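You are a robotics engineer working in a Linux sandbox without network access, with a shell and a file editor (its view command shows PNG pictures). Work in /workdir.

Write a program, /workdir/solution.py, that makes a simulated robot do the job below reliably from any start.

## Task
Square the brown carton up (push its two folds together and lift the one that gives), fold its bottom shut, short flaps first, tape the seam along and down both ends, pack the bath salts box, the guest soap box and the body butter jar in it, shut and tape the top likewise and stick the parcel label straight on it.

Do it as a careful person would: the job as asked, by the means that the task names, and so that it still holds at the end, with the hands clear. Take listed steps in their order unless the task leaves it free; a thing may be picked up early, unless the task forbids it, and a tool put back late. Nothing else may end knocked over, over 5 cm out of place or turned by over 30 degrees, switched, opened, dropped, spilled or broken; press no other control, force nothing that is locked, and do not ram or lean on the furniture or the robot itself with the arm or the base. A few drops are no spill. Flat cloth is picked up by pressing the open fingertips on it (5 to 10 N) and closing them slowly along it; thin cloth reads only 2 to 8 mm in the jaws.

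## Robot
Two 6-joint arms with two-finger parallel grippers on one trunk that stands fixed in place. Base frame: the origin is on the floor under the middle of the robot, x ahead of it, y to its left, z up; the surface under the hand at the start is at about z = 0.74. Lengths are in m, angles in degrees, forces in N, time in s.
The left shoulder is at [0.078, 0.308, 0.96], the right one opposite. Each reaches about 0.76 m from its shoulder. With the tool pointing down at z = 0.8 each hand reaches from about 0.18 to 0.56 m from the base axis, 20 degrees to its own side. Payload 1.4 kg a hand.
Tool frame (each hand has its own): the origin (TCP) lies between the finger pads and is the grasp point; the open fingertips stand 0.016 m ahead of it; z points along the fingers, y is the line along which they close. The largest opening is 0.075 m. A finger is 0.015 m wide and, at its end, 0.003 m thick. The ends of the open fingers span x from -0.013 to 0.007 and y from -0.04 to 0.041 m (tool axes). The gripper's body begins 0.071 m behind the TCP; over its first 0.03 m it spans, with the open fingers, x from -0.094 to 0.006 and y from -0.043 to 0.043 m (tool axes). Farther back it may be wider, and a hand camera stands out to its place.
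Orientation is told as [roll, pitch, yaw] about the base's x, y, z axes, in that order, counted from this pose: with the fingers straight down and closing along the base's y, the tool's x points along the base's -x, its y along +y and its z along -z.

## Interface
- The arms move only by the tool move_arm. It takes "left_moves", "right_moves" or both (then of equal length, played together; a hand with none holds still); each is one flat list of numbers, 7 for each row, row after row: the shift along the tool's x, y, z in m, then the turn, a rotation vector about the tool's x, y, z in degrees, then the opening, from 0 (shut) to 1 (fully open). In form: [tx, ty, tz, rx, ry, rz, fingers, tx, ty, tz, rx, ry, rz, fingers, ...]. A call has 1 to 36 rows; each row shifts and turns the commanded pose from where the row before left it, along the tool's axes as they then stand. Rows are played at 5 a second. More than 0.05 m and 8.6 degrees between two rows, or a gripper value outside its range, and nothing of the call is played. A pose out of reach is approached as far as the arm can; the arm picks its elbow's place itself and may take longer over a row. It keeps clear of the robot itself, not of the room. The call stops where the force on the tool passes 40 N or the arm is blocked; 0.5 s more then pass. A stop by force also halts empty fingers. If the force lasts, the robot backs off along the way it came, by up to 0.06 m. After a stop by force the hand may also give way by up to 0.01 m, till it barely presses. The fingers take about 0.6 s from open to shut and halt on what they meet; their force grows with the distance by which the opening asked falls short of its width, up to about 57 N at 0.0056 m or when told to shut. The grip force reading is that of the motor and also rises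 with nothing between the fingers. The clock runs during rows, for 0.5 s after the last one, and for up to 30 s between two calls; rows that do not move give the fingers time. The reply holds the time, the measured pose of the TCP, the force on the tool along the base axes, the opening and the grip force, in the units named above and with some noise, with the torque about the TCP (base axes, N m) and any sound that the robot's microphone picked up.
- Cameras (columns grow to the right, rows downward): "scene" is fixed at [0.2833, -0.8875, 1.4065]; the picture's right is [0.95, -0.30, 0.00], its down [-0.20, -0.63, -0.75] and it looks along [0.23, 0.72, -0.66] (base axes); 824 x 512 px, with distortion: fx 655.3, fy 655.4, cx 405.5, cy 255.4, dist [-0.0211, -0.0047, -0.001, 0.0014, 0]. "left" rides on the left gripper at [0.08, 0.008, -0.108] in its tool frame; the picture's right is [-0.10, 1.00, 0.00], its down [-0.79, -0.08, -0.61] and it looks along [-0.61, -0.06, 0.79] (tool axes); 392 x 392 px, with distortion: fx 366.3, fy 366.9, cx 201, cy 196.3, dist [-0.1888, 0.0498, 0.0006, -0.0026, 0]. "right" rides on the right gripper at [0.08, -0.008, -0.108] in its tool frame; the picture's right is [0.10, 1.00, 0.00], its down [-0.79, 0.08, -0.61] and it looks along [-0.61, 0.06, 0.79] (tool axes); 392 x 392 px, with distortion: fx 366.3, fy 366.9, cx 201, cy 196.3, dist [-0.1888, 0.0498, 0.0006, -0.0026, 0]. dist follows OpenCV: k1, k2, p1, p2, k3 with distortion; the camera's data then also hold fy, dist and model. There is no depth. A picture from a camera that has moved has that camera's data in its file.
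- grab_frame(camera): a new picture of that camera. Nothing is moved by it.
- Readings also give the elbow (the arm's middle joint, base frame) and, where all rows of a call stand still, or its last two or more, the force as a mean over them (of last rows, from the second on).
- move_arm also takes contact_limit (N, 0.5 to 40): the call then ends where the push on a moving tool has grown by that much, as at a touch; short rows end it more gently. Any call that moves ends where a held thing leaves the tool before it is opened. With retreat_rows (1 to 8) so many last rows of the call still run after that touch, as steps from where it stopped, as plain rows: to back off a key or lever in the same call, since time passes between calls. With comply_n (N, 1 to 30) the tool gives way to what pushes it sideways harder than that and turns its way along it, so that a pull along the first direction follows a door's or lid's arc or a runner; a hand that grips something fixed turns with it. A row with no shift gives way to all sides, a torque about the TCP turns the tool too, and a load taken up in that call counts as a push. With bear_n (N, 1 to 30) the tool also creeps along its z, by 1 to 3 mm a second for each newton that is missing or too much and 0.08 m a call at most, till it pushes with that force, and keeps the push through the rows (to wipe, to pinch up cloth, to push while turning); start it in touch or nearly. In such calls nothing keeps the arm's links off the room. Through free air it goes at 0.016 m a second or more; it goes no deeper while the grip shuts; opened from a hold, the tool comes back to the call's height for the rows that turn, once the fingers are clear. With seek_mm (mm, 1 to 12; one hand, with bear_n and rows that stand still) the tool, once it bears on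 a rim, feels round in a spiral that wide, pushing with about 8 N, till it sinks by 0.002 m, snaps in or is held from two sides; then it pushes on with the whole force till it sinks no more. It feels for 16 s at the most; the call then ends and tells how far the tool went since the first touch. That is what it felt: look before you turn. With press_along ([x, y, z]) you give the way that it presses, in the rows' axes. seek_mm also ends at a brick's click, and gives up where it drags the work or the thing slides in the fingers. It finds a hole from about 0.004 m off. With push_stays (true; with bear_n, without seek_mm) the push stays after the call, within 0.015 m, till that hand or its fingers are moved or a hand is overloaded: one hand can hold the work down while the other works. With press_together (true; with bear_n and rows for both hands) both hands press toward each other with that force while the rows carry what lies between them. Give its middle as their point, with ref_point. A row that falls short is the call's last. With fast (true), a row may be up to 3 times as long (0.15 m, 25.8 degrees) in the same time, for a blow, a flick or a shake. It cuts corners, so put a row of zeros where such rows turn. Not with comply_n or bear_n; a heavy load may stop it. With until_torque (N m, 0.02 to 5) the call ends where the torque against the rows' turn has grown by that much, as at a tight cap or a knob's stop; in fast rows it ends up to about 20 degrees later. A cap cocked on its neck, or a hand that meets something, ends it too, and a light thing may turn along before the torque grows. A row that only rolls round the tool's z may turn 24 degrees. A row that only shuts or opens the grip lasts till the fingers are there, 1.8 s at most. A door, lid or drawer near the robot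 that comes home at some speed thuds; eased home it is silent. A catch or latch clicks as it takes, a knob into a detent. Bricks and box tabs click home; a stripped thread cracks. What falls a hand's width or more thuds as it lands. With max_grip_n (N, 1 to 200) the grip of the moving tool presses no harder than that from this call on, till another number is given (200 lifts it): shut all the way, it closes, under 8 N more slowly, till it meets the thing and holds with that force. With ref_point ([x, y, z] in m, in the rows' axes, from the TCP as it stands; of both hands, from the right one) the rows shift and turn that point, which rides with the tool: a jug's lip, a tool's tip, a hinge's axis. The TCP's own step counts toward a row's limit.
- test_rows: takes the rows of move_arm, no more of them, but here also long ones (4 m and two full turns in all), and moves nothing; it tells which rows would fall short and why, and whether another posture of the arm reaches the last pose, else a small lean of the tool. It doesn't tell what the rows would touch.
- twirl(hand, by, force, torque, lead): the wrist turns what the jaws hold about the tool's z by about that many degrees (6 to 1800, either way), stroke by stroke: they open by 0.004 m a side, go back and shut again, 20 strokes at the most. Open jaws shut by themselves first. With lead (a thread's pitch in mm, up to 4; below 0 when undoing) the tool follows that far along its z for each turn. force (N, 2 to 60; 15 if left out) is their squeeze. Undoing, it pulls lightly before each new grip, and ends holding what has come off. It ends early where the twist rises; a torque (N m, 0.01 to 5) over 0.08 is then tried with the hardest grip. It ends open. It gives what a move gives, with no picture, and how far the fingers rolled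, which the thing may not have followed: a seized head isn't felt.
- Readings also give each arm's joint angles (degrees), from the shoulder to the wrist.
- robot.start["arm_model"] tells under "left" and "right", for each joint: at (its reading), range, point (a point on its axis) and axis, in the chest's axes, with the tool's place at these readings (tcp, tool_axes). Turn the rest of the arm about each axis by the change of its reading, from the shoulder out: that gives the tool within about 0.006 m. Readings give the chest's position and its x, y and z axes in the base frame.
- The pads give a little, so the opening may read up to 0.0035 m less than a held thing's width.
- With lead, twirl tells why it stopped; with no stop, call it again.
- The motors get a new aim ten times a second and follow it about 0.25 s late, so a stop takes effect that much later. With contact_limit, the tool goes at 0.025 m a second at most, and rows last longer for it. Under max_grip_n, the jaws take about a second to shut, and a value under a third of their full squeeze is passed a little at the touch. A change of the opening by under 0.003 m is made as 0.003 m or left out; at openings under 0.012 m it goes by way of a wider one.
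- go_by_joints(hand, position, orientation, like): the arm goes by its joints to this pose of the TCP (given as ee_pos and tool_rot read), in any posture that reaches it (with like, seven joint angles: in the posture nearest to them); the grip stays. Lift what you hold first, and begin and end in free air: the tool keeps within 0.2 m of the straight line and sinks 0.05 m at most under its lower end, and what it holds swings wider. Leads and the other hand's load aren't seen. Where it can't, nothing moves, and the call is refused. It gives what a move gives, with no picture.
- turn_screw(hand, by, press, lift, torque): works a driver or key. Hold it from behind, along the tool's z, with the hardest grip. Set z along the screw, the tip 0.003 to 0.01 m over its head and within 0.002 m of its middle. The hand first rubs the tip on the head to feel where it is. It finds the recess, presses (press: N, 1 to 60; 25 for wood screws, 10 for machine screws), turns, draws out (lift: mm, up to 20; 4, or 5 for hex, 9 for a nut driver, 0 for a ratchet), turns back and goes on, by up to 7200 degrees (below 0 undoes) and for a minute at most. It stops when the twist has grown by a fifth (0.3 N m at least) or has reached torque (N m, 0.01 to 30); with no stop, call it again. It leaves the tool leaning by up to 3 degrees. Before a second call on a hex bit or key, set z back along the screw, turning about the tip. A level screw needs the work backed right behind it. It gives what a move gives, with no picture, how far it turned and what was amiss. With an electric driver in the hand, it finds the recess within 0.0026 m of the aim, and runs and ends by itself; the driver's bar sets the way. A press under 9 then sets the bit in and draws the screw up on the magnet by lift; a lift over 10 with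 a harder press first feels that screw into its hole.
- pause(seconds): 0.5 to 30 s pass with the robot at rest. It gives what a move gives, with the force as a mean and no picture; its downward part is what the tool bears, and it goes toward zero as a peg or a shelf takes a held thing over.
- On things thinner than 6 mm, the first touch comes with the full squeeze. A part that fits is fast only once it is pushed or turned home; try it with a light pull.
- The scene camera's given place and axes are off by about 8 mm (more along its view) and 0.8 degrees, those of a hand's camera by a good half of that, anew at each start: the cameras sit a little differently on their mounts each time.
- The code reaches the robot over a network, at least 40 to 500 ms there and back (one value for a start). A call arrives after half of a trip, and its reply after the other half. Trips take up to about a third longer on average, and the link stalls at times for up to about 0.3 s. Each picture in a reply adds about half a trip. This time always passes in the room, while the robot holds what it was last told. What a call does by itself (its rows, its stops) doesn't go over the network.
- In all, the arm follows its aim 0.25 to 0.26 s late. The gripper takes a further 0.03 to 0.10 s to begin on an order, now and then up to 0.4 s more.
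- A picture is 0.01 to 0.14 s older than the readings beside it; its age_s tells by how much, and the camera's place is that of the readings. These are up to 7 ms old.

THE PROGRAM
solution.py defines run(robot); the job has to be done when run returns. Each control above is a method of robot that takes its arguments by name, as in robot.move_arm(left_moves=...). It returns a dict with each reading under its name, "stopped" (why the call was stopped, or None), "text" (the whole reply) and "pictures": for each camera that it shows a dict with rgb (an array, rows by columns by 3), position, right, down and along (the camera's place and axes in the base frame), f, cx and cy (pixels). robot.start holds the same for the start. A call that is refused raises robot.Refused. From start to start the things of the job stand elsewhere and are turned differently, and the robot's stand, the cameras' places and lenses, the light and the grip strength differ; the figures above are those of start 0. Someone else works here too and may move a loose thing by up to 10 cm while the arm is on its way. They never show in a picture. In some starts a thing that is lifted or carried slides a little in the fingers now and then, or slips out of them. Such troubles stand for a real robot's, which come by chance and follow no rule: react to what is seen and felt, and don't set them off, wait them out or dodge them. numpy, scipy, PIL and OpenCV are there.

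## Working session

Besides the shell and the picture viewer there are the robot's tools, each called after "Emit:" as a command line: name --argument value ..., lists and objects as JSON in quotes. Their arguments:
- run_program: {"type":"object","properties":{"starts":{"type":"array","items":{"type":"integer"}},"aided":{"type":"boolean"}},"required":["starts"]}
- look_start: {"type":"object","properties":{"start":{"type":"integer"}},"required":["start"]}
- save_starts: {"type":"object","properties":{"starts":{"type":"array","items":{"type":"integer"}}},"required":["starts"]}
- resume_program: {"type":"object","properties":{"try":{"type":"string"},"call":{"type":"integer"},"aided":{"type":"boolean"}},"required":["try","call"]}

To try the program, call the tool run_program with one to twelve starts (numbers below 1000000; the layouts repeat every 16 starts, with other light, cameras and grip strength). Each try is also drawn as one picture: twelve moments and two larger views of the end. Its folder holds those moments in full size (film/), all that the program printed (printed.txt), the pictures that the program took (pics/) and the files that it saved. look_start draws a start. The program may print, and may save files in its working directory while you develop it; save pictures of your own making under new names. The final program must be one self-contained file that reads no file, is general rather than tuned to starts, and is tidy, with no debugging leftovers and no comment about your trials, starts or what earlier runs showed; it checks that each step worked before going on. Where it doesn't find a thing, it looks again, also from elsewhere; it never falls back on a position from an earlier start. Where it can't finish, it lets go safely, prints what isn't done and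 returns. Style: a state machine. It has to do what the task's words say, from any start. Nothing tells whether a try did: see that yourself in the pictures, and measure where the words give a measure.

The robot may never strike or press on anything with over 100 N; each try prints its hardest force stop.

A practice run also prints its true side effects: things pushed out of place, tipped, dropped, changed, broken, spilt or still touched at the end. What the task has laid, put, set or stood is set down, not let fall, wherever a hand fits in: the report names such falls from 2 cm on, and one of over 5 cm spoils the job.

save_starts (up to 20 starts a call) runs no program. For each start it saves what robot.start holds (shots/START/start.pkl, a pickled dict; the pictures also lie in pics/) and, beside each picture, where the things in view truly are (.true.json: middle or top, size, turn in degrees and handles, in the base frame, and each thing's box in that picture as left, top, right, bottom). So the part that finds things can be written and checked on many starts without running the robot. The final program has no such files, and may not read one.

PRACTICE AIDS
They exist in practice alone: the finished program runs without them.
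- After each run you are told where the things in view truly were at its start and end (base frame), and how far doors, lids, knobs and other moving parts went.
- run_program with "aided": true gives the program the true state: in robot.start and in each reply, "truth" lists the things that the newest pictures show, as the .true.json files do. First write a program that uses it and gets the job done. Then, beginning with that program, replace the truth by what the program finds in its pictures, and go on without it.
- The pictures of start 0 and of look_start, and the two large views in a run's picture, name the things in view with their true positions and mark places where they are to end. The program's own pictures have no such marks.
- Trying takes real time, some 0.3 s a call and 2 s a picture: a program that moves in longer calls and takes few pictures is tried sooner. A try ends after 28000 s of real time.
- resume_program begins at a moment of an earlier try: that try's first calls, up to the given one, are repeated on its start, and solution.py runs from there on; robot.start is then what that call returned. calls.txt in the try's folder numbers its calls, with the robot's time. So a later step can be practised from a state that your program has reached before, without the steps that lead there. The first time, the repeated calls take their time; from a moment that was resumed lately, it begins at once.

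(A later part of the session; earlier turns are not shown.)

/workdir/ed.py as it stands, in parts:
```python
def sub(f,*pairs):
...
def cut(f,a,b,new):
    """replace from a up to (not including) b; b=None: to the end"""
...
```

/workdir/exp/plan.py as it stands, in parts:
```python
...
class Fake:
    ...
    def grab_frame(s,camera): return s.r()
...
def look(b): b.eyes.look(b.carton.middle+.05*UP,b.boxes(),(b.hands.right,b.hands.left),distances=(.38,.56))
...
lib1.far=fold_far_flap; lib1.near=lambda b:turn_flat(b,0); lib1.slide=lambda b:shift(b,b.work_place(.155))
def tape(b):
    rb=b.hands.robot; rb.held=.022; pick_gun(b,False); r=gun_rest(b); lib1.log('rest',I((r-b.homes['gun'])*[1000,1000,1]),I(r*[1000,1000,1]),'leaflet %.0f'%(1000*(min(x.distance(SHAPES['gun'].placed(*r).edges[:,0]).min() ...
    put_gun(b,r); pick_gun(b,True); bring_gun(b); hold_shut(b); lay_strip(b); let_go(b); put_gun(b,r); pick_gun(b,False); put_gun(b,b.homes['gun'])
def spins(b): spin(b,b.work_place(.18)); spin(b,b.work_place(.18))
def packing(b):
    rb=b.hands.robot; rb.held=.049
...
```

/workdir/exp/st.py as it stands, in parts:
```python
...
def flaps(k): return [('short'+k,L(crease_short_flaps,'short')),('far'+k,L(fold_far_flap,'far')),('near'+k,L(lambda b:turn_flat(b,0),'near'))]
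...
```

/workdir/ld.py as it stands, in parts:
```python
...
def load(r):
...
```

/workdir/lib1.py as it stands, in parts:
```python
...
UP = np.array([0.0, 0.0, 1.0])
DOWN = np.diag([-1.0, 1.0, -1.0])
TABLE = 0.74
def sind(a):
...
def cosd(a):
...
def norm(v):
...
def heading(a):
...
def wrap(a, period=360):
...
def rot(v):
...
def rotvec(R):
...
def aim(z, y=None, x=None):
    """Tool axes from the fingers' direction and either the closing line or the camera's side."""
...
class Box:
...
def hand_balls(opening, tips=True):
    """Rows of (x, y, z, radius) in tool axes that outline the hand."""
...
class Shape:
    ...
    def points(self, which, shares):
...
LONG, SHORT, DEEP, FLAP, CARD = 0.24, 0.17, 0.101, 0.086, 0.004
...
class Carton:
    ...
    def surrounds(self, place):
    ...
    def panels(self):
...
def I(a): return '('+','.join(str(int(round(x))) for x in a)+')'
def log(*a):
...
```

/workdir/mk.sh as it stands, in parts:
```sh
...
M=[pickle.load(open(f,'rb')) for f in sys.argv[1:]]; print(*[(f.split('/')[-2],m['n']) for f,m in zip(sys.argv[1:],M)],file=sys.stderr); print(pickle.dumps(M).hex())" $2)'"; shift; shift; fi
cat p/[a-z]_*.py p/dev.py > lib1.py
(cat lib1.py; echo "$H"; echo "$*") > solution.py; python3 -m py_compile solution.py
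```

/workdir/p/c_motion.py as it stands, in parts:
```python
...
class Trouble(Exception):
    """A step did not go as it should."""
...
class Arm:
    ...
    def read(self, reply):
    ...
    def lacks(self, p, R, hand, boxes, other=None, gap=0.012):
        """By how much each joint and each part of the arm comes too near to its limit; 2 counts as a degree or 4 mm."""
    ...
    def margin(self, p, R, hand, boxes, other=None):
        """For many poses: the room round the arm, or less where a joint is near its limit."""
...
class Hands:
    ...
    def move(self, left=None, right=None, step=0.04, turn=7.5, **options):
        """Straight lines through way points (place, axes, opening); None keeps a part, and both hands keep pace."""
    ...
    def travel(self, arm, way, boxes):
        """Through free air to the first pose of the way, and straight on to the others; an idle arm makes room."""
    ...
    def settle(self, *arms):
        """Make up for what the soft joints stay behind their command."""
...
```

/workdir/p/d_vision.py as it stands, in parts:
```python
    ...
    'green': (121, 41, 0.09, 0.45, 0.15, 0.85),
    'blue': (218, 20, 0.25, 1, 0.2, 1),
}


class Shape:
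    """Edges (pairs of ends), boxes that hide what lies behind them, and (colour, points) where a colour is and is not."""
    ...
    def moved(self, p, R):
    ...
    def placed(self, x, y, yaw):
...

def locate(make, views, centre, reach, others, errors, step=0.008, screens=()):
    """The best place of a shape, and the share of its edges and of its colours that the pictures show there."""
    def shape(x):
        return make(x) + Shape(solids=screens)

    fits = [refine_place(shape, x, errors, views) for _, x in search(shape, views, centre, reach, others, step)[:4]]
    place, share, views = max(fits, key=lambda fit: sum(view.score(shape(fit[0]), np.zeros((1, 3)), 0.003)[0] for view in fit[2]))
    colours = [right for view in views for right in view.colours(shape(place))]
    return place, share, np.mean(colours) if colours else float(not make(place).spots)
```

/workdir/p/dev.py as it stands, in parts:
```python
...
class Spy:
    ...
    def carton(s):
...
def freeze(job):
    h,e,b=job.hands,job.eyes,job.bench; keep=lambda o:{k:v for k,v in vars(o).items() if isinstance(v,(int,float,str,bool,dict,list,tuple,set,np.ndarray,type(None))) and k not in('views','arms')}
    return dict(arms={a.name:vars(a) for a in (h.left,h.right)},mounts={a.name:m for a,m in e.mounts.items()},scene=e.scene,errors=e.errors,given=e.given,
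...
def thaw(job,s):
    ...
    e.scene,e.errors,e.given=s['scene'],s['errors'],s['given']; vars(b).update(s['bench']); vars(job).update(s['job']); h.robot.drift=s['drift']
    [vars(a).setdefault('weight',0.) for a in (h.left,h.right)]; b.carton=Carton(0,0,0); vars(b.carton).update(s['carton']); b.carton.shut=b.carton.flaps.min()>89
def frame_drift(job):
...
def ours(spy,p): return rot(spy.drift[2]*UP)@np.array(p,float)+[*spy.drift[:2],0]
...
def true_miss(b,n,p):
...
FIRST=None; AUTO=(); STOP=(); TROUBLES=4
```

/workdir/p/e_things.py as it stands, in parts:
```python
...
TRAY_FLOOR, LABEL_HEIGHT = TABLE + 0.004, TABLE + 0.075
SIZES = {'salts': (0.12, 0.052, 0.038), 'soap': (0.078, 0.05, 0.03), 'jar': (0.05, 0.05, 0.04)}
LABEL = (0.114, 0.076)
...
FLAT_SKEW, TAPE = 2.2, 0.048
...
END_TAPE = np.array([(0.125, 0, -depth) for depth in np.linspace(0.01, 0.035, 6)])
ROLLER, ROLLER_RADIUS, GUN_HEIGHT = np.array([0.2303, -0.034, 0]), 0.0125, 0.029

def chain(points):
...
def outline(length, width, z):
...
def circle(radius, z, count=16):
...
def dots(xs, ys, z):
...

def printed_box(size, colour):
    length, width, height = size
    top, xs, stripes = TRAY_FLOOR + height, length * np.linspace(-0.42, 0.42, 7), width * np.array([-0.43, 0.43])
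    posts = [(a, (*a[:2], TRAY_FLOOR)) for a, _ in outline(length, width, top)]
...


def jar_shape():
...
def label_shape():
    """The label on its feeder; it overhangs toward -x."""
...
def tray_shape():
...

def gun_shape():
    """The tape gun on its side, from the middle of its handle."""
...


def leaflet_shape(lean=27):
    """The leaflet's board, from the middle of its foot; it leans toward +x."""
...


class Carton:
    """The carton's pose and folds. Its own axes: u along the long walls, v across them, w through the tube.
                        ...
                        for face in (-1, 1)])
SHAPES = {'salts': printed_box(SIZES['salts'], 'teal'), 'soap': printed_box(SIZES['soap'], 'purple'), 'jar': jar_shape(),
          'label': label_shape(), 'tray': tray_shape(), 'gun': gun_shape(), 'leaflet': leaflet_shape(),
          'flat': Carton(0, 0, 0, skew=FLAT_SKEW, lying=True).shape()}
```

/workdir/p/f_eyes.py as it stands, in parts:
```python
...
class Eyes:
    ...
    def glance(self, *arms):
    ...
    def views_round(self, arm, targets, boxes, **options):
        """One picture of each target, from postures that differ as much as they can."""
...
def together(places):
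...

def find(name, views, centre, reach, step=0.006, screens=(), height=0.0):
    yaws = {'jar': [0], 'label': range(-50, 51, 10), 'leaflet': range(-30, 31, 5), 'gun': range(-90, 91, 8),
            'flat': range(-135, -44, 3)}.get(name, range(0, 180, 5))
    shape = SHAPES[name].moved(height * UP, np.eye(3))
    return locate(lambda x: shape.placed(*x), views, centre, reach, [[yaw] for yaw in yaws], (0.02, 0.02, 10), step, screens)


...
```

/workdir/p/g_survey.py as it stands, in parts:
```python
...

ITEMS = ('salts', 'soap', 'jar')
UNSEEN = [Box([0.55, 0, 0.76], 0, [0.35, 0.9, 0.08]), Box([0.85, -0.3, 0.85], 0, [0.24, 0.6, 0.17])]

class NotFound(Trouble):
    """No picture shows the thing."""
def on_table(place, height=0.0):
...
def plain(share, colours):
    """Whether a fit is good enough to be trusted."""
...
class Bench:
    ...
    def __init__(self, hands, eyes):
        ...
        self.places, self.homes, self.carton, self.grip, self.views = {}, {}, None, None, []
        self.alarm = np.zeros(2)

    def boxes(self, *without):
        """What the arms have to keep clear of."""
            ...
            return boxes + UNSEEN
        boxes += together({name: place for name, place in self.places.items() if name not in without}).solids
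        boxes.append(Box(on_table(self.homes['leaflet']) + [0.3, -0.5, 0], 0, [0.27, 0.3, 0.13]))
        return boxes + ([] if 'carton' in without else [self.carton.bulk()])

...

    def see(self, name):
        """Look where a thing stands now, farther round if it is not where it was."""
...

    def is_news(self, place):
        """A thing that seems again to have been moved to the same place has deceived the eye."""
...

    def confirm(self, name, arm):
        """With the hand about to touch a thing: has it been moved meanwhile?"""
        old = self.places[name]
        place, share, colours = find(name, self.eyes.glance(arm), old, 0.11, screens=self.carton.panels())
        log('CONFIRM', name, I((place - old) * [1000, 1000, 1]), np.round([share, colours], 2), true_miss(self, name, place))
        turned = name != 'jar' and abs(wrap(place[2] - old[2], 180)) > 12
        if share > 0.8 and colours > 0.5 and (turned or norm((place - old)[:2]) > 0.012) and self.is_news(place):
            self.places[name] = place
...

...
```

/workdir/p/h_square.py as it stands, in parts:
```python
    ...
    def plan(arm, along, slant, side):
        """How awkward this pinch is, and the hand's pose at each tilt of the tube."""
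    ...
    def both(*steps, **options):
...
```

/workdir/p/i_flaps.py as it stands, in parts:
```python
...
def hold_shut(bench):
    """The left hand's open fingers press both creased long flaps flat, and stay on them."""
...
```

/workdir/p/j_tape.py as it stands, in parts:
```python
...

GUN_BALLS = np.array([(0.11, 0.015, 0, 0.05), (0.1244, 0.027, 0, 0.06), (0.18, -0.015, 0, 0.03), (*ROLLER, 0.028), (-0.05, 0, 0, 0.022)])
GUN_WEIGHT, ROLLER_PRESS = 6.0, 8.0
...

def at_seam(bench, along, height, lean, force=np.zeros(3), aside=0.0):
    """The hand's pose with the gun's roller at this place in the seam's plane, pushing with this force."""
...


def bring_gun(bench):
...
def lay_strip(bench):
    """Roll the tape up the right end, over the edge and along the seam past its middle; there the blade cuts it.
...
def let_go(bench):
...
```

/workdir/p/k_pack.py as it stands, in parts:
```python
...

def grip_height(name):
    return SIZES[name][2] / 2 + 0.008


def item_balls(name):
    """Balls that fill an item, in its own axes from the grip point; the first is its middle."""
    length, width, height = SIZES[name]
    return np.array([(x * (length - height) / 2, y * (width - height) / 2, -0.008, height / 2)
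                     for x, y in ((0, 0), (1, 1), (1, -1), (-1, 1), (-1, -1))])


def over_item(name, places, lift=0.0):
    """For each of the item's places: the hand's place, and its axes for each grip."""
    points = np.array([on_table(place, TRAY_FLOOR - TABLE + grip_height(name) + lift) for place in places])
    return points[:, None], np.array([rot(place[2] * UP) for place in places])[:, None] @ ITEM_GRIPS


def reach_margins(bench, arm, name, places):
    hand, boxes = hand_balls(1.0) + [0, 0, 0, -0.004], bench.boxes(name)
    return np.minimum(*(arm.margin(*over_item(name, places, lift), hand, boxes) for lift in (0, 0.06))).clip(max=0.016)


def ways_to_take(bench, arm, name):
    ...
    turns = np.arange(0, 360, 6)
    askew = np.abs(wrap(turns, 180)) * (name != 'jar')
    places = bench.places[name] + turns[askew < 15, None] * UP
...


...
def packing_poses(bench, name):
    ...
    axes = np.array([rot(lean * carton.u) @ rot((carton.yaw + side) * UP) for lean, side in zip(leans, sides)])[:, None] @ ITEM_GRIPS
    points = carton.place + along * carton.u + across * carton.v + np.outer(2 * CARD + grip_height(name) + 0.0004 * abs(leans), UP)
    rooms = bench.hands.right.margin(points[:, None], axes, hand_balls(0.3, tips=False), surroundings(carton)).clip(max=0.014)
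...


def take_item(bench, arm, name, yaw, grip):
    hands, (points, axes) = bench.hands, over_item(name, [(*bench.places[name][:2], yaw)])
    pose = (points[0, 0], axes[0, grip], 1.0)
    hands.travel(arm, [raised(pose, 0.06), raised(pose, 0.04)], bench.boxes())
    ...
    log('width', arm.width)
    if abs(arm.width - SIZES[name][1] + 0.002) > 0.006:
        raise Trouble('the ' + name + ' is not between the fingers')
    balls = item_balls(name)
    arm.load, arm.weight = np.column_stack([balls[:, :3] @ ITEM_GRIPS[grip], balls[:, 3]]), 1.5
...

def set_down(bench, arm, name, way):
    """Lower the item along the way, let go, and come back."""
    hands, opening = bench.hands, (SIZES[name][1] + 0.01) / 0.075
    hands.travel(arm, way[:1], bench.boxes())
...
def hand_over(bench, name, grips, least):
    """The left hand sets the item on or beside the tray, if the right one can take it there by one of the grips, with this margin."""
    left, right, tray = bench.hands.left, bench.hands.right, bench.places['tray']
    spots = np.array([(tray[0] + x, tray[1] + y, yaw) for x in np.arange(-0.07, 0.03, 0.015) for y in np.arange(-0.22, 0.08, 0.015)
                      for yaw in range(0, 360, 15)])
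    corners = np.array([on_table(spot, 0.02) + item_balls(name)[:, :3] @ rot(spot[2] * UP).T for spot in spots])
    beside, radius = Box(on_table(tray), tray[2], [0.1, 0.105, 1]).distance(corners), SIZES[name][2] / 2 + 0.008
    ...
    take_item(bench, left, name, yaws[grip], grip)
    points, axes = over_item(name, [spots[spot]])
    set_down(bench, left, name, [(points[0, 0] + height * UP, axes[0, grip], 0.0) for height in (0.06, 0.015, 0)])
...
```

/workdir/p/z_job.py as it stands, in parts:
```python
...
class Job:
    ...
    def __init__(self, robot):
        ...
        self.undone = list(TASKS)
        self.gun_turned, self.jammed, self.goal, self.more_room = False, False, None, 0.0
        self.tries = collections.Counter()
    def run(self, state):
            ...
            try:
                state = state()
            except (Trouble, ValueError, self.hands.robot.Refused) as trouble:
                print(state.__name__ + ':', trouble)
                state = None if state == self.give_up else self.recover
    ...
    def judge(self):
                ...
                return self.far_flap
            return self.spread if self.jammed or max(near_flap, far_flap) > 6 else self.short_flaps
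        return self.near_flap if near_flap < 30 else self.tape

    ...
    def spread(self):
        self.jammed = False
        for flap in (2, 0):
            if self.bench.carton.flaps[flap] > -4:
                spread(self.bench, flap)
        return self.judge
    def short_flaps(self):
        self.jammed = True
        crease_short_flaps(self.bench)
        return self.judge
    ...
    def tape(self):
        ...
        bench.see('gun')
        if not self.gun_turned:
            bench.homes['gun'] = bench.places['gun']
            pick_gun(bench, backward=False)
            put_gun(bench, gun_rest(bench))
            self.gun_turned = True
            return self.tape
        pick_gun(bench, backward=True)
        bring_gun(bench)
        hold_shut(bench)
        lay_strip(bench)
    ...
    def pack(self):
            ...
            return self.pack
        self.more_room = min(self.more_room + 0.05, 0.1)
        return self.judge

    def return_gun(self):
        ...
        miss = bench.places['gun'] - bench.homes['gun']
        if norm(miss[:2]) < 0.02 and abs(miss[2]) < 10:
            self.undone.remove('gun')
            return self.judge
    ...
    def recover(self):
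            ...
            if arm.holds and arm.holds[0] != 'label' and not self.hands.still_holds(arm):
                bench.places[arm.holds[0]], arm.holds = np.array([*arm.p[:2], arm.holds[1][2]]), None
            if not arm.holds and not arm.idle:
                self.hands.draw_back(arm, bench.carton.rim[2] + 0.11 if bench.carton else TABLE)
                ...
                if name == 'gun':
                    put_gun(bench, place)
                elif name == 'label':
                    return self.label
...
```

View /workdir/v/a.png

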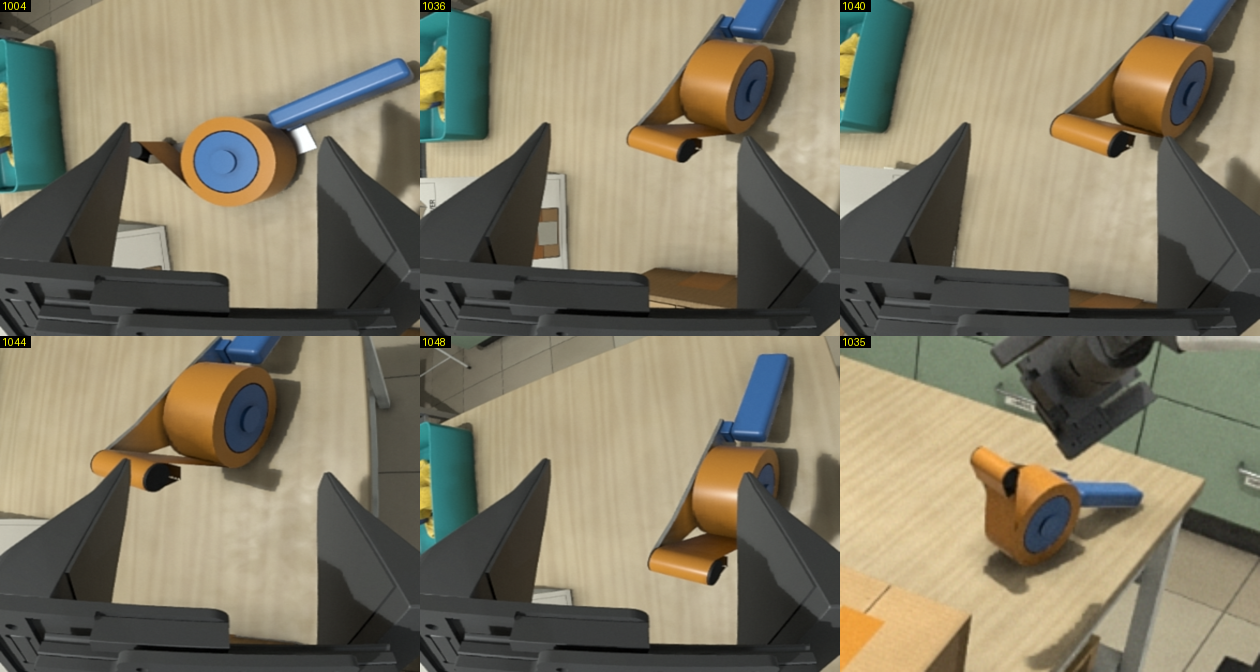

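```bash
cd /workdir; cat exp/data.py; cat exp/cf.py | head -30; ls runs/111_start15/ | grep mark | tr '\n' ' ' | cut -c1-900
```

```text
"""views at the marks that follow a look"""
import sys,glob,os,json; sys.path.insert(0,'/workdir'); sys.path.insert(0,'/workdir/exp')
from lib1 import *
import lib1
from PIL import Image
def stream(f):
    out=[]
    with open(f,'rb') as h:
        while True:
            try: out.append(pickle.load(h))
            except EOFError: return out
class Replay:
    def __init__(s,d):
        s.d=d; s.obs=stream(d+'/obs.pkl'); g=[o for o in s.obs if o['call']=='grab_frame']
        fs=sorted(glob.glob(d+'/pics/*.png'),key=lambda f:int(os.path.basename(f).split('_')[0]))[-len(g):]
        s.file={o['n']:(f,o) for f,o in zip(fs,g)}
        s.start=dict(next(o for o in s.obs if 'left_ee_pos' in o),pictures={c:dict(position=[0,0,0],right=[1,0,0],down=[0,1,0],along=[0,0,1]) for c in('scene','left','right')})
    def grab_frame(s,camera):
        f,o=s.file[s.n]; assert f.endswith(camera+'.png'),(f,camera)
        return dict(pictures={camera:dict(o['pictures'][camera],rgb=np.array(Image.open(f).convert('RGB')))})
    def job(s,mark):
        M=pickle.load(open(mark,'rb')); job=Job(s); thaw(job,M['state']); s.truth=M['truth']; return job
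    def views(s,job,ns):
        out=[]
        for n in ns:
            r=[o for o in s.obs if o['n']<=n and 'left_ee_pos' in o][-1]
            for a in (job.hands.left,job.hands.right): a.read(r)
            s.n=n; cam=list(s.file[n][1]['pictures'])[0]; out.append(job.eyes.view(getattr(job.hands,cam,None)))
        return out
def looks(pattern):
    for d in sorted(glob.glob('/workdir/runs/'+pattern)):
        if not os.path.exists(d+'/looks.pkl'): continue
        R=Replay(d); marks=sorted((pickle.load(open(m,'rb'))['n'],m) for m in glob.glob(d+'/mark_*.pkl'))
        for L in stream(d+'/looks.pkl'):
            if L['tag']=='gun': continue
            job=R.job(min(marks,key=lambda m:abs(m[0]-L['n']))[1]); C=Carton(0,0,0); c=L['carton']; C=Carton(*c['place'][:2],c['yaw'],c['skew'],[90]*4 if min(c['flaps'])>84 else c['flaps'],c['lower'],c['lying'])
            ns=[n for n in sorted(R.file) if n<=L['n']][-3:]; job.bench.places=L['places']
            yield os.path.basename(d),L['tag'],job,C,R.views(job,ns)
def draw(view,shape,colour=(255,0,0),centre=None,half=.2,size=400):
    im=np.array(view.picture['rgb']).copy(); im[view.free==0]//=2; k=3; im=cv2.resize(im,None,fx=k,fy=k,interpolation=cv2.INTER_CUBIC)
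    for sh,col in (shape if isinstance(shape,list) else [(shape,colour)]):
        for p in view.project(view.seen_edges(sh,.004)[2]): cv2.circle(im,tuple(int(x) for x in (p+.5)*k),1,col,-1)
    if centre is None: return im
    c=view.project(centre)*k; r=half*view.picture['f']*k/norm(centre-view.eye)
    return np.array(Image.fromarray(im).crop(tuple(int(x) for x in (*(c-r),*(c+r)))).resize((size,size),Image.LANCZOS))
def sheet(ims,cols,out='/workdir/v/a.png'):
    ims=list(ims)
    while len(ims)%cols: ims.append(ims[0]*0)
    Image.fromarray(np.vstack([np.hstack(ims[i:i+cols]) for i in range(0,len(ims),cols)])).save(out)
def judged(pattern,states=None):
    """(run, state, job, views) at each mark that follows a judge"""
    for d in sorted(glob.glob('/workdir/runs/'+pattern)):
        R=Replay(d); ms=sorted(glob.glob(d+'/mark_*-*.pkl'))
        for a,m in zip(ms,ms[1:]):
            name=m.split('-')[-1][:-4]; n=int(m.split('mark_')[-1][:4])
            if a.endswith('judge.pkl') and (not states or name in states):
                job=R.job(m); yield os.path.basename(d),n,name,job,R.views(job,[k for k in sorted(R.file) if k<=n][-3:])
"""item fits in all SEE / CONFIRM views of some runs"""
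from data import *
for pat in sys.argv[1:]:
  for d in sorted(glob.glob('/workdir/runs/'+pat)):
    R=Replay(d); ms=sorted(glob.glob(d+'/mark_*-*.pkl')); ns=[int(m.split('mark_')[-1][:4]) for m in ms]+[10**6]; out=[]
    for m,a,b in zip(ms,ns,ns[1:]):
        if not m.endswith('pack.pkl'): continue
        job=R.job(m); R.drift=job.hands.robot.drift; name=job.to_pack[0]; ks=[k for k in sorted(R.file) if a<k<=b]; groups=[]
        for k in ks:
            if groups and k==groups[-1][-1]+1: groups[-1].append(k)
            else: groups.append([k])
        for g in groups:
            if len(g)<2: continue
            g=g[:3 if list(R.file[g[min(2,len(g)-1)]][1]['pictures'])!=['scene'] else 2]
            T={t['name']:t for o in R.obs if o['n']<=g[-1] for t in o.get('truth') or []}
            t=true_place(name,T); t=np.array([*ours(R,[*t[:2],0])[:2],t[2]+R.drift[2]])
            p,*q=find(name,R.views(job,g),t+[.003,.004,0],.11,screens=job.bench.carton.panels())
            out.append(f"{name}{len(g)}{I([*(p-t)[:2]*1000,0 if name=='jar' else wrap(p[2]-t[2],180)])}{I(np.array(q)*100)}")
    print(d[14:],*out)
mark_0078-square.pkl mark_0101-judge.pkl mark_0107-stand.pkl mark_0126-judge.pkl mark_0133-short_flaps.pkl mark_0148-judge.pkl mark_0154-far_flap.pkl mark_0195-judge.pkl mark_0201-near_flap.pkl mark_0222-judge.pkl mark_0228-tape.pkl mark_0247-tape.pkl mark_0301-judge.pkl mark_0307-spin.pkl mark_0321-judge.pkl mark_0327-spin.pkl mark_0341-judge.pkl mark_0353-tape.pkl mark_0406-judge.pkl mark_0412-turn_over.pkl mark_0433-judge.pkl mark_0439-pack.pkl mark_0461-pack.pkl mark_0465-judge.pkl mark_0471-pack.pkl mark_0494-pack.pkl mark_0498-judge.pkl mark_0504-pack.pkl mark_0526-pack.pkl mark_0548-pack.pkl mark_0552-judge.pkl mark_0558-shift.pkl mark_0576-judge.pkl mark_0582-short_flaps.pkl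 mark_0593-recover.pkl mark_0597-judge.pkl mark_0603-shift.pkl mark_0621-judge.pkl mark_0627-spread.pkl mark_0637-recover.pkl mark_0639-judge.pkl mark_0645-short_flaps.pkl mark_0660-judge.pkl mark_0666-far_fla
```

```bash
cd /workdir; cat > /tmp/e.py <<'E'
from ed import *
sub('p/d_vision.py',"    'blue': (218, 20, 0.25, 1, 0.2, 1),\n","    'blue': (218, 20, 0.25, 1, 0.2, 1),\n    'orange': (30, 12, 0.6, 1, 0.25, 1),\n",
"def locate(make, views, centre, reach, others, errors, step=0.008, screens=()):","def locate(make, views, centre, reach, others, errors, step=0.008, screens=(), count=4):",
"others, step)[:4]]","others, step)[:count]]")
sub('p/e_things.py',
"ROLLER, ROLLER_RADIUS, GUN_HEIGHT = np.array([0.2303, -0.034, 0]), 0.0125, 0.029",
"HUB, ROLLER, ROLLER_RADIUS = np.array([0.1244, 0.027, 0]), np.array([0.2303, -0.034, 0]), 0.0125")
cut('p/e_things.py','def gun_shape','def leaflet_shape','''def gun_shape(faces):
    """The tape gun from the middle of its handle, with the edges of its open face (1), of its closed one (-1) or of both."""
    along, top = np.linspace(-0.055, 0.055, 20), 0.0267
    edges = outline(0.129, 0.017, 0.018) + outline(0.129, 0.017, -0.018) + chain(HUB + circle(0.0378, top, 24))
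    spots = [('blue', dots(along, [0], 0.018)), ('blue', HUB + circle(0.028, top, 10)), ('dark', ROLLER + circle(0.005, top, 4))]
    for face in faces:
        edges += chain(HUB + circle(0.0542, face * top, 24)) + chain(ROLLER + circle(ROLLER_RADIUS, face * top, 12))
    if -1 in faces:
        spots += [('blue', dots(along, [0], -0.018)), ('blue', dots(along[::2], (-0.0085, 0.0085), 0)), ('orange', HUB + circle(0.0542, 0))]
    solids = [Box([0, 0, 0], 0, [0.0645, 0.0085, 0.018]), Box(ROLLER, 0, [0.012, 0.012, top]),
              *(Box(HUB, yaw, [0.05, 0.021, top]) for yaw in (0, 45, 90, 135))]
    return Shape(edges, solids, spots)


def item_body(name):
    """An item from its middle and from all sides."""
    colour, half = ITEM_COLOURS[name], np.divide(SIZES[name], 2)
    if name == 'jar':
        shell = np.concatenate([circle(0.025, z, 12) for z in (-0.014, -0.004)] + [circle(radius, -0.02, 6) for radius in (0.008, 0.018)])
        return Shape(chain(circle(0.025, 0.02)) + chain(circle(0.025, -0.02)), [Box([0, 0, 0], yaw, [0.018, 0.018, 0.02]) for yaw in (0, 45)],
                     [(colour, shell), ('white', circle(0.02, 0.02, 10))], [(colour, np.concatenate([circle(0.032, z, 8) for z in (-0.026, 0.012)]))])
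    lattice = np.array(list(itertools.product((-1, -0.6, 0, 0.6, 1), repeat=3)))
    rim = (np.abs(lattice) == 1).sum(1)
    faces, lid = lattice[rim == 1], lattice[rim == 1, 2] == 1
    upper, lower = (outline(*2 * half[:2], z) for z in (half[2], -half[2]))
    return Shape(upper + lower + [(a[0], b[0]) for a, b in zip(upper, lower)], [Box([0, 0, 0], 0, half)],
                 [(colour, faces[~lid] * half), ('print', faces[lid] * half * [1, 0.9, 1])], [(colour, lattice[rim > 1] * (half + 0.006))])


def resting_height(name, axes):
    """How far above its support a thing's own origin is when it is turned like this."""
    return 0.002 - (BODIES[name].edges @ axes[2]).min()


def resting(name, stance):
    axes = STANCES[name][stance]
    return BODIES[name].moved((TABLE + resting_height(name, axes)) * UP, axes)


''')
cut('p/e_things.py',"SHAPES = {",None,'''SHAPES = {'salts': printed_box('salts'), 'soap': printed_box('soap'), 'jar': jar_shape(), 'label': label_shape(), 'tray': tray_shape(),
          'gun': gun_shape([1]).moved((TABLE + 0.029) * UP, np.eye(3)), 'leaflet': leaflet_shape(),
          'flat': Carton(0, 0, 0, skew=FLAT_SKEW, lying=True).shape()}
BODIES = {'gun': gun_shape([1, -1]), **{name: item_body(name) for name in ITEMS}}
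STANCES = {  # how a thing can lie: as it should, upside down, or on an edge
    'gun': [np.eye(3), rot([180, 0, 0]), rot([0, -21.4, 0]) @ rot([-90, 0, 0]), rot([0, -6.9, 0]) @ rot([90, 0, 0])],
    **dict.fromkeys(ITEMS, [np.eye(3), rot([180, 0, 0]), rot([90, 0, 0])])}


''')
sub('p/e_things.py',"def printed_box(size, colour):\n    length, width, height = size\n","def printed_box(name):\n    size, colour = SIZES[name], ITEM_COLOURS[name]\n    length, width, height = size\n",
"SIZES = {","ITEMS, ITEM_COLOURS = ('salts', 'soap', 'jar'), {'salts': 'teal', 'soap': 'purple', 'jar': 'pink'}\nSIZES = {")
sub('p/f_eyes.py',"""screens=(), height=0.0):
    yaws = {'jar': [0], 'label': range(-50, 51, 10), 'leaflet': range(-30, 31, 5), 'gun': range(-90, 91, 8),
            'flat': range(-135, -44, 3)}.get(name, range(0, 180, 5))
    shape = SHAPES[name].moved(height * UP, np.eye(3))
    return locate(lambda x: shape.placed(*x), views, centre, reach, [[yaw] for yaw in yaws], (0.02, 0.02, 10), step, screens)
""","""screens=()):
    yaws = {'jar': [0], 'label': range(-50, 51, 10), 'leaflet': range(-30, 31, 5), 'gun': range(-90, 91, 8),
            'flat': range(-135, -44, 3)}.get(name, range(0, 180, 5))
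    return locate(lambda x: SHAPES[name].placed(*x), views, centre, reach, [[yaw] for yaw in yaws], (0.02, 0.02, 10), step, screens)


def find_fallen(name, views, centre, reach, screens=()):
    \"\"\"The place and the stance of a thing that may lie in any way; an item may also be tilted on the tray's rim.\"\"\"
    shapes, flat = [resting(name, stance) for stance in range(len(STANCES[name]))], 0.01 if name == 'gun' else 1

    def make(x):
        tilt = rot([*x[4:6], 0])
        return shapes[round(x[3])].moved((TABLE + x[6]) * UP - TABLE * tilt[:, 2], tilt).placed(*x[:3])

    others = [(yaw, stance, 0, 0, 0) for stance in range(len(shapes)) for yaw in range(-180, 180, 10)]
    x, *quality = locate(make, views, centre, reach, others, (0.02, 0.02, 10, 1, 8 * flat, 8 * flat, 0.005 * flat), 0.01, screens, 10)
    return x[:3], round(x[3]), *quality
""")
sub('p/g_survey.py',"ITEMS = ('salts', 'soap', 'jar')\n","",
"        self.alarm = np.zeros(2)\n","        self.stances, self.fallen, self.alarm = collections.Counter(), set(), np.zeros(2)\n",
"        boxes += together({name: place for name, place in self.places.items() if name not in without}).solids\n",
"""        for name, place in self.places.items():
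            if name not in without:
                boxes += (resting(name, self.stances[name]) if self.stances[name] else SHAPES[name]).placed(*place).solids
""")
cut('p/j_tape.py','GUN_BALLS =','def at_seam','''GUN_BALLS = np.array([(0.11, 0.015, 0, 0.05), (*HUB, 0.06), (0.18, -0.015, 0, 0.03), (*ROLLER, 0.028), (-0.05, 0, 0, 0.022)])
GUN_WEIGHT, ROLLER_PRESS = 6.0, 8.0
TIPPED = [rot([angle, 0, 0]) @ STANCES['gun'][stance] for angle, stance in ((0, 0), (-15, 2), (50, 2), (-50, 3))]
SPIN = -15


def gun_grip(backward, slant=22, stance=0):
    """The tool's pose in the gun's axes. Only with the camera toward the roller (backward) can the wrist hold the gun upright."""
    axes = STANCES['gun'][stance]
    return [0.04, 0, 0] - 0.003 * axes[2], axes.T @ aim([sind(slant), 0, -cosd(slant)], x=[1 if backward else -1, 0, 0])


def handle_width(grip):
    return np.abs(grip[1][:, 1]) @ [0, 0.022, 0.036]


def on_gun(place, turn, grip, height=0.0, gap=None):
    """The hand's pose with this grip on the gun as it rests at the place, turned like this; with a gap the fingers are open."""
    axes = rot(place[2] * UP) @ turn
    return (on_table(place, resting_height('gun', turn) + height) + axes @ grip[0], axes @ grip[1],
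            (handle_width(grip) + gap) / 0.075 if gap else 0.0)


def gun_ease(bench, place, turn, grip):
    """The margin with which the hand comes to this grip."""
    p, R, opening = on_gun(place, turn, grip, 0, 0.03)
    body = BODIES['gun'].moved(resting_height('gun', turn) * UP, turn).moved(on_table(place), rot(place[2] * UP))
    return bench.hands.right.margin(p + np.outer((0, 0.08), UP), R, hand_balls(opening, False), bench.boxes('gun') + body.solids).min()


def pick_gun(bench, grip):
    hands, right, place, turn = bench.hands, bench.hands.right, bench.places['gun'], STANCES['gun'][bench.stances['gun']]
    hands.travel(right, [on_gun(place, turn, grip, height, 0.03) for height in (0.09, 0.05)], bench.boxes())
    hands.settle(right)
    bench.confirm('gun', right)
    hands.move(right=on_gun(place, turn, grip, 0, 0.03), step=0.015)
    hands.move(right=on_gun(place, turn, grip), max_grip_n=200)
    log('gunwidth', right.width)
    if abs(right.width - handle_width(grip)) > 0.005:
        bench.fallen.add('gun')
        raise Trouble("the gun's handle is not between the fingers")
    right.load = np.column_stack([(GUN_BALLS[:, :3] - grip[0]) @ grip[1], GUN_BALLS[:, 3]])
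    right.weight, right.holds, bench.grip = GUN_WEIGHT, ('gun', bench.places.pop('gun')), grip
    hands.move(right=on_gun(place, turn, grip, 0.06), step=0.015)


def put_gun(bench, place, turn=TIPPED[0]):
    hands, right, grip = bench.hands, bench.hands.right, bench.grip
    hands.travel(right, [on_gun(place, turn, grip, 0.06)], bench.boxes())
    hands.settle(right)
    hands.move(right=[on_gun(place, turn, grip, height) for height in (0.02, 0.002)], step=0.008)
    right.load, right.weight, right.holds = right.load[:0], 0.0, None
    bench.places['gun'], bench.stances['gun'], bench.grip = place, 0, None
    if turn[2, 2] < 0.99:
        bench.fallen.add('gun')
    p, R, opening = on_gun(place, turn, grip, 0, 0.03)
    hands.move(right=[(p, R, 0.0)] * 2 + [(p, R, opening)] * 3 + [(p - 0.05 * R[:, 2] + lift * UP, R, opening) for lift in (0, 0.045)])


def gun_rest(bench, yaws=None):
    """The place next to its own where the gun can be taken with the camera toward the roller; or one for each of these yaws."""
    home = bench.homes['gun']
    middle = on_table(home) + rot(home[2] * UP) @ HUB
    middle[0] = max(min(middle[0] - 0.02, 0.47), bench.homes['tray'][0] - 0.04)
    places = [np.array([*(middle - rot(yaw * UP) @ HUB)[:2], yaw]) for yaw in yaws or range(0, 61, 3)]
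    return places if yaws else min(places, key=lambda place: 0.1 * abs(place[2] - home[2]) + sum(
        bench.hands.right.lacks(*on_gun(place + [0, 0, -4], TIPPED[0], gun_grip(True), height)[:2], hand_balls(0.7, False), []).sum()
        for height in (0, 0.09)))


def fetch_gun(bench, backward):
    """Take the gun with this grip. If it does not lie right for that, lay it anew, or tip it toward its proper side: then False."""
    place, stance = bench.places['gun'], bench.stances['gun']
    turn, tipped = STANCES['gun'][stance], TIPPED[stance]
    if not stance and gun_ease(bench, place, turn, gun_grip(backward)) > 0:
        pick_gun(bench, gun_grip(backward))
        return True
    options, rests = [], gun_rest(bench, range(-30, 106, 15)) if stance else [gun_rest(bench)]
    for side, slant in itertools.product((False, True), range(-18, 53, 10)):
        grip = gun_grip(side, slant, stance)
        ease = min(gun_ease(bench, place, turn, grip), 0.015)
        options += [(min(ease, gun_ease(bench, rest, tipped, grip)) - 1e-4 * abs(slant - 22) - 2e-5 * abs(rest[2] - 20), grip, rest)
                    for rest in rests if ease > -0.005]
    ease, grip, rest = max(options, key=lambda option: option[0], default=(-1, None, None))
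    log('relay_gun', stance, round(ease * 1000), grip and I(rotvec(DOWN @ turn @ grip[1])), grip and I(rest * [1000, 1000, 1]))
    if ease < -0.01:
        raise Trouble('the gun is out of reach')
    pick_gun(bench, grip)
    put_gun(bench, rest, tipped)
    return False


''')
E
PYTHONPATH=. python3 /tmp/e.py; grep -n "GUN_HEIGHT\|hold_gun\|height=" p/*.py exp/plan.py | grep -v "def " | cut -c1-120
```

```text
p/h_square.py:41:    hands.travel(left, [stop(0, height=height) for height in (0.1, 0.05)], bench.boxes())
p/h_square.py:42:    hands.travel(right, [push(start, 0.02, height=height) for height in (0.1, 0.05)], bench.boxes())
p/h_square.py:44:    hands.move(stop(0, height=0.012), push(start, 0.02, height=0.015), step=0.015)
p/h_square.py:47:        hands.move(stop(0, height=height), push(start, 0.02), step=0.006)
p/h_square.py:64:    hands.move(right=[push(angle, 0.05) for angle in (130, 115, 100)] + [push(95, 0.06, height=0.06)], 
```

```bash
cd /workdir; cat > /tmp/e.py <<'E'
from ed import *
sub('p/j_tape.py',"""    turn, tipped = STANCES['gun'][stance], TIPPED[stance]
    if not stance and gun_ease(bench, place, turn, gun_grip(backward)) > 0:
""","""    turn, tipped = STANCES['gun'][stance], TIPPED[stance]
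    least = -0.01 if norm((place - gun_rest(bench)) * [1, 1, 0.003]) < 0.025 else 0.008
    if not stance and gun_ease(bench, place, turn, gun_grip(backward)) > least:
""")
cut('p/g_survey.py','    def see(self','    def is_news','''    def size(self, name):
        return np.abs(STANCES[name][self.stances[name]]) @ SIZES[name]

    def see(self, name):
        """Look where a thing is now. If it has fallen or is not about where it was, look farther round and for any stance."""
        old, left, right, screens = self.places.get(name, self.homes[name]), self.hands.left, self.hands.right, self.carton.panels()
        for attempt in range(7):
            hub = 0.09 * (name == 'gun')
            target = on_table(old, 0.03) + hub * heading(old[2]) + 0.11 * heading(90 * attempt) * (attempt > 2)
            inside = self.carton.surrounds(target)
            views = self.eyes.look(target, self.boxes(), (right,) if inside or name == 'gun' else (left, right),
                                   spread=(0.06, 0.06, 0.02), distances=(0.33, 0.5), lowest=76 if inside else 55)
            if name in STANCES and (name in self.fallen or self.stances[name] or attempt > 1):
                place, stance, *quality = find_fallen(name, views, target, 0.16 + hub, screens)
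            else:
                stance, (place, *quality) = 0, find(name, views, old, 0.11 + 0.03 * attempt, screens=screens)
            log('SEE', name, stance, I((place - old) * [1000, 1000, 1]), np.round(quality, 2), true_miss(self, name, place))
            if plain(*quality):
                self.places[name], self.stances[name] = place, stance
                if norm((place - old)[:2]) < 0.1 or attempt > 5:
                    self.fallen.discard(name)
                    return place
                old = place
        raise NotFound('the ' + name + ' was not found')

''')
sub('p/g_survey.py',"""        old = self.places[name]
        place, share, colours = find(name, self.eyes.glance(arm), old, 0.11, screens=self.carton.panels())
""","""        old = self.places[name]
        if self.stances[name]:
            return
        place, share, colours = find(name, self.eyes.glance(arm), old, 0.11, screens=self.carton.panels())
""")
sub('p/f_eyes.py',"""'gun': range(-90, 91, 8),
            'flat': range(-135, -44, 3)}.get(name, range(0, 180, 5))""","""'gun': range(-180, 180, 8),
            'flat': range(-135, -44, 3)}.get(name, range(0, 180, 5))""")
s=open('/workdir/p/k_pack.py').read()
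for a,b in [("def grip_height(name):\n    return SIZES[name][2] / 2","def grip_height(size):\n    return size[2] / 2"),
("def item_balls(name):","def item_balls(size):"),("length, width, height = SIZES[name]","length, width, height = size"),
("(x * (length - height) / 2, y * (width - height) / 2, -0.008, height / 2)","(x * (length / 2 - radius), y * (width / 2 - radius), radius - height / 2 - 0.008, radius)"),
("    length, width, height = size\n","    (length, width, height), radius = size, min(size) / 2\n"),
("def over_item(name, places","def over_item(size, places"),("TRAY_FLOOR - TABLE + grip_height(name)","TRAY_FLOOR - TABLE + grip_height(size)"),
("hand_balls(1.0) + [0, 0, 0, -0.004], bench.boxes(name)","hand_balls(opening_for(size)) + [0, 0, 0, -0.004], bench.boxes(name)"),
("def reach_margins(bench, arm, name, places):\n","def opening_for(size):\n    return min(1.0, (size[1] + 0.025) / 0.075)\n\n\ndef reach_margins(bench, arm, name, places):\n    size = bench.size(name)\n"),
("arm.margin(*over_item(name, places","arm.margin(*over_item(size, places"),
("* (name != 'jar')","* (name != 'jar' or bench.stances[name] == 2)"),
("2 * CARD + grip_height(name)","2 * CARD + grip_height(bench.size(name))"),
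("    hands, (points, axes) = bench.hands, over_item(name, [(*bench.places[name][:2], yaw)])\n    pose = (points[0, 0], axes[0, grip], 1.0)",
 "    hands, size = bench.hands, bench.size(name)\n    points, axes = over_item(size, [(*bench.places[name][:2], yaw)])\n    pose = (points[0, 0], axes[0, grip], opening_for(size))"),
("    if abs(arm.width - SIZES[name][1] + 0.002) > 0.006:\n","    if abs(arm.width - size[1] + 0.002) > 0.006:\n        bench.fallen.add(name)\n"),
("balls = item_balls(name)","balls = item_balls(size)"),("(SIZES[name][1] + 0.01)","(bench.size(name)[1] + 0.01)"),
("left, right, tray = bench.hands.left, bench.hands.right, bench.places['tray']","left, right, tray, size = bench.hands.left, bench.hands.right, bench.places['tray'], bench.size(name)"),
("item_balls(name)[:, :3]","item_balls(size)[:, :3]"),("SIZES[name][2] / 2 + 0.008\n    flat","min(size) / 2 + 0.008\n    flat"),
("over_item(name, [spots[spot]])","over_item(size, [spots[spot]])")]:
    assert s.count(a)==1,a; s=s.replace(a,b)
open('/workdir/p/k_pack.py','w').write(s)
sub('p/z_job.py',"self.gun_turned, self.jammed, self.goal, self.more_room = False, False, None, 0.0","self.gun_touched, self.last_step, self.goal, self.more_room = False, None, None, 0.0",
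"""            try:
                state = state()
""","""            if state not in (self.judge, self.recover, self.shift):
                self.last_step = state
            try:
                state = state()
""",
"""            return self.spread if self.jammed or max(near_flap, far_flap) > 6 else self.short_flaps
""","""            crooked = max(near_flap, far_flap) > (1 if self.last_step == self.short_flaps else 4)
            return self.spread if crooked and self.last_step != self.spread else self.short_flaps
""",
"""        self.jammed = False
        for flap in (2, 0):
            if self.bench.carton.flaps[flap] > -4:
""","""        for flap in (2, 0):
            if self.bench.carton.flaps[flap] > 1:
""","        self.jammed = True\n","","        self.jammed = False\n        fold","        fold",
"""        if not self.gun_turned:
            bench.homes['gun'] = bench.places['gun']
            pick_gun(bench, backward=False)
            put_gun(bench, gun_rest(bench))
            self.gun_turned = True
            return self.tape
        pick_gun(bench, backward=True)
        bring_gun(bench)
""","""        if not self.gun_touched:
            bench.homes['gun'], self.gun_touched = bench.places['gun'], True
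        if not fetch_gun(bench, backward=True):
            return self.tape
        bring_gun(bench)
""",
"""        if norm(miss[:2]) < 0.02 and abs(miss[2]) < 10:
""","""        if norm(miss[:2]) < 0.02 and abs(wrap(miss[2])) < 10 and not bench.stances['gun']:
""",
"""        pick_gun(bench, backward=False)
        put_gun(bench, bench.homes['gun'])
""","""        if fetch_gun(bench, backward=False):
            put_gun(bench, bench.homes['gun'])
""",
"""        self.more_room = min(self.more_room + 0.05, 0.1)
""","""        self.to_pack.append(self.to_pack.pop(0))
        self.more_room = min(self.more_room + 0.05, 0.1)
""",
"""                bench.places[arm.holds[0]], arm.holds = np.array([*arm.p[:2], arm.holds[1][2]]), None
""","""                name, place = arm.holds[:2]
                bench.places[name], arm.holds = np.array([*arm.p[:2], place[2]]), None
                bench.fallen.add(name)
""","                    put_gun(bench, place)\n","                    put_gun(bench, place, STANCES[name][bench.stances[name]])\n")
sub('p/i_flaps.py',"step=0.015)\n    bench.carton = way[-1]\n\n\ndef drag","step=0.015)\n    bench.carton, right.idle = way[-1], True\n\n\ndef drag")
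sub('p/dev.py',"[vars(a).setdefault('weight',0.) for","[vars(a).setdefault('astray',False) for","for k,v in vars(o).items() if isinstance","for k,v in vars(o).items() if k!='last_step' and isinstance")
cut('exp/plan.py',"def tape(b):","def spins",'''def tape(b):
    rb=b.hands.robot; rb.held=.022
    while not fetch_gun(b,True): pass
    bring_gun(b); hold_shut(b); lay_strip(b); let_go(b); put_gun(b,gun_rest(b)); assert fetch_gun(b,False); put_gun(b,b.homes['gun'])
''')
E
PYTHONPATH=. python3 /tmp/e.py; ./mk.sh; python3 -W ignore exp/plan.py tape 2>&1 | cut -c1-200
cat > /tmp/t.py <<'E'
def true_gun(b):
    spy=b.hands.robot; spy.grab_frame(camera='scene'); t=spy.truth['blue tape gun']; h=ours(spy,t['handles'][0]); c=ours(spy,t['centre']); return h,c,t
def t_x(self):
    b=self.bench; h=self.hands
    def shots(tag,target):
        for a in self.arms: a.idle=True
        v=b.eyes.views_round(h.right,[target]*3,b.boxes(),distances=(0.33,0.5),lowest=55); h.robot.grab_frame(camera='scene'); log('SHOTS',tag,h.robot.n)
    b.see('gun'); b.homes['gun']=b.places['gun']; S=STANCES['gun']
    for stance,turn in ((3,rot([-12,0,0])@S[3]),(1,rot([55,0,0])@S[3]),(2,TIPPED[1]),(0,TIPPED[2])):
        place,st=b.places['gun'],b.stances['gun']; opts=[]
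        for side,slant in itertools.product((False,True),range(-18,53,10)):
            g=gun_grip(side,slant,st); e=min(gun_ease(b,place,S[st],g),.015)
            opts+=[(min(e,gun_ease(b,r,turn,g))-1e-4*abs(slant-22)-2e-5*abs(r[2]-20),g,r) for r in gun_rest(b,range(-30,106,15))]
        e,g,r=max(opts,key=lambda o:o[0]); log('ease',e,r)
        pick_gun(b,g); put_gun(b,r,turn); b.stances['gun']=stance
        shots(f'gun{stance}',on_table(r,.03)+.09*heading(r[2]))
        hh,c,t=true_gun(b); log('TRUE',hh,c,t['yaw'],t['tilt'])
        b.see('gun'); log('SEEN',b.places['gun'],b.stances['gun'])
Job.t_x=t_x; FIRST='t_x'
E
./mk.sh -m runs/111_start15/mark_0228-tape.pkl "$(cat /tmp/t.py)"
```

```text
tape
  0 relay_gun 0 15 (0,-22,0) (357,-648,15) TROUBLE#39 the roller has slipped off the edge 2s
  1 relay_gun 0 15 (0,-22,0) (357,-658,15) TROUBLE#39 the roller has slipped off the edge 2s
  2 relay_gun 0 15 (0,-22,0) (360,-614,18) TROUBLE#39 the roller has slipped off the edge 2s
  3 relay_gun 0 15 (0,-22,0) (364,-601,21) TROUBLE#40 the roller has slipped off the edge 3s
  4 relay_gun 0 15 (0,-22,0) (367,-555,24) TROUBLE#39 the roller has slipped off the edge 3s
  5 relay_gun 0 15 (0,-22,0) (360,-614,18) TROUBLE#39 the roller has slipped off the edge 2s
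  6 relay_gun 0 15 (0,-22,0) (352,-640,15) TROUBLE#39 the roller has slipped off the edge 3s
  7 relay_gun 0 15 (0,-22,0) (358,-623,18) TROUBLE#39 the roller has slipped off the edge 2s
  8 relay_gun 0 15 (0,-22,0) (360,-614,18) TROUBLE#39 the roller has slipped off the edge 2s
  9 relay_gun 0 15 (0,-22,0) (360,-685,18) TROUBLE#39 the roller has slipped off the edge 4s
  10 relay_gun 0 15 (0,-22,0) (367,-575,24) TROUBLE#39 the roller has slipped off the edge 3s
  11 relay_gun 0 15 (0,-22,0) (364,-601,21) TROUBLE#39 the roller has slipped off the edge 3s
  12 relay_gun 0 15 (0,-22,0) (354,-702,12) TROUBLE#40 the roller has slipped off the edge 4s
  13 relay_gun 0 15 (0,-22,0) (354,-723,12) TROUBLE#39 the roller has slipped off the edge 3s
  14 relay_gun 0 15 (0,-22,0) (357,-668,15) TROUBLE#39 the roller has slipped off the edge 3s
  15 relay_gun 0 15 (0,-22,0) (357,-658,15) TROUBLE#39 the roller has slipped off the edge 2s('111_start15', 228)
```

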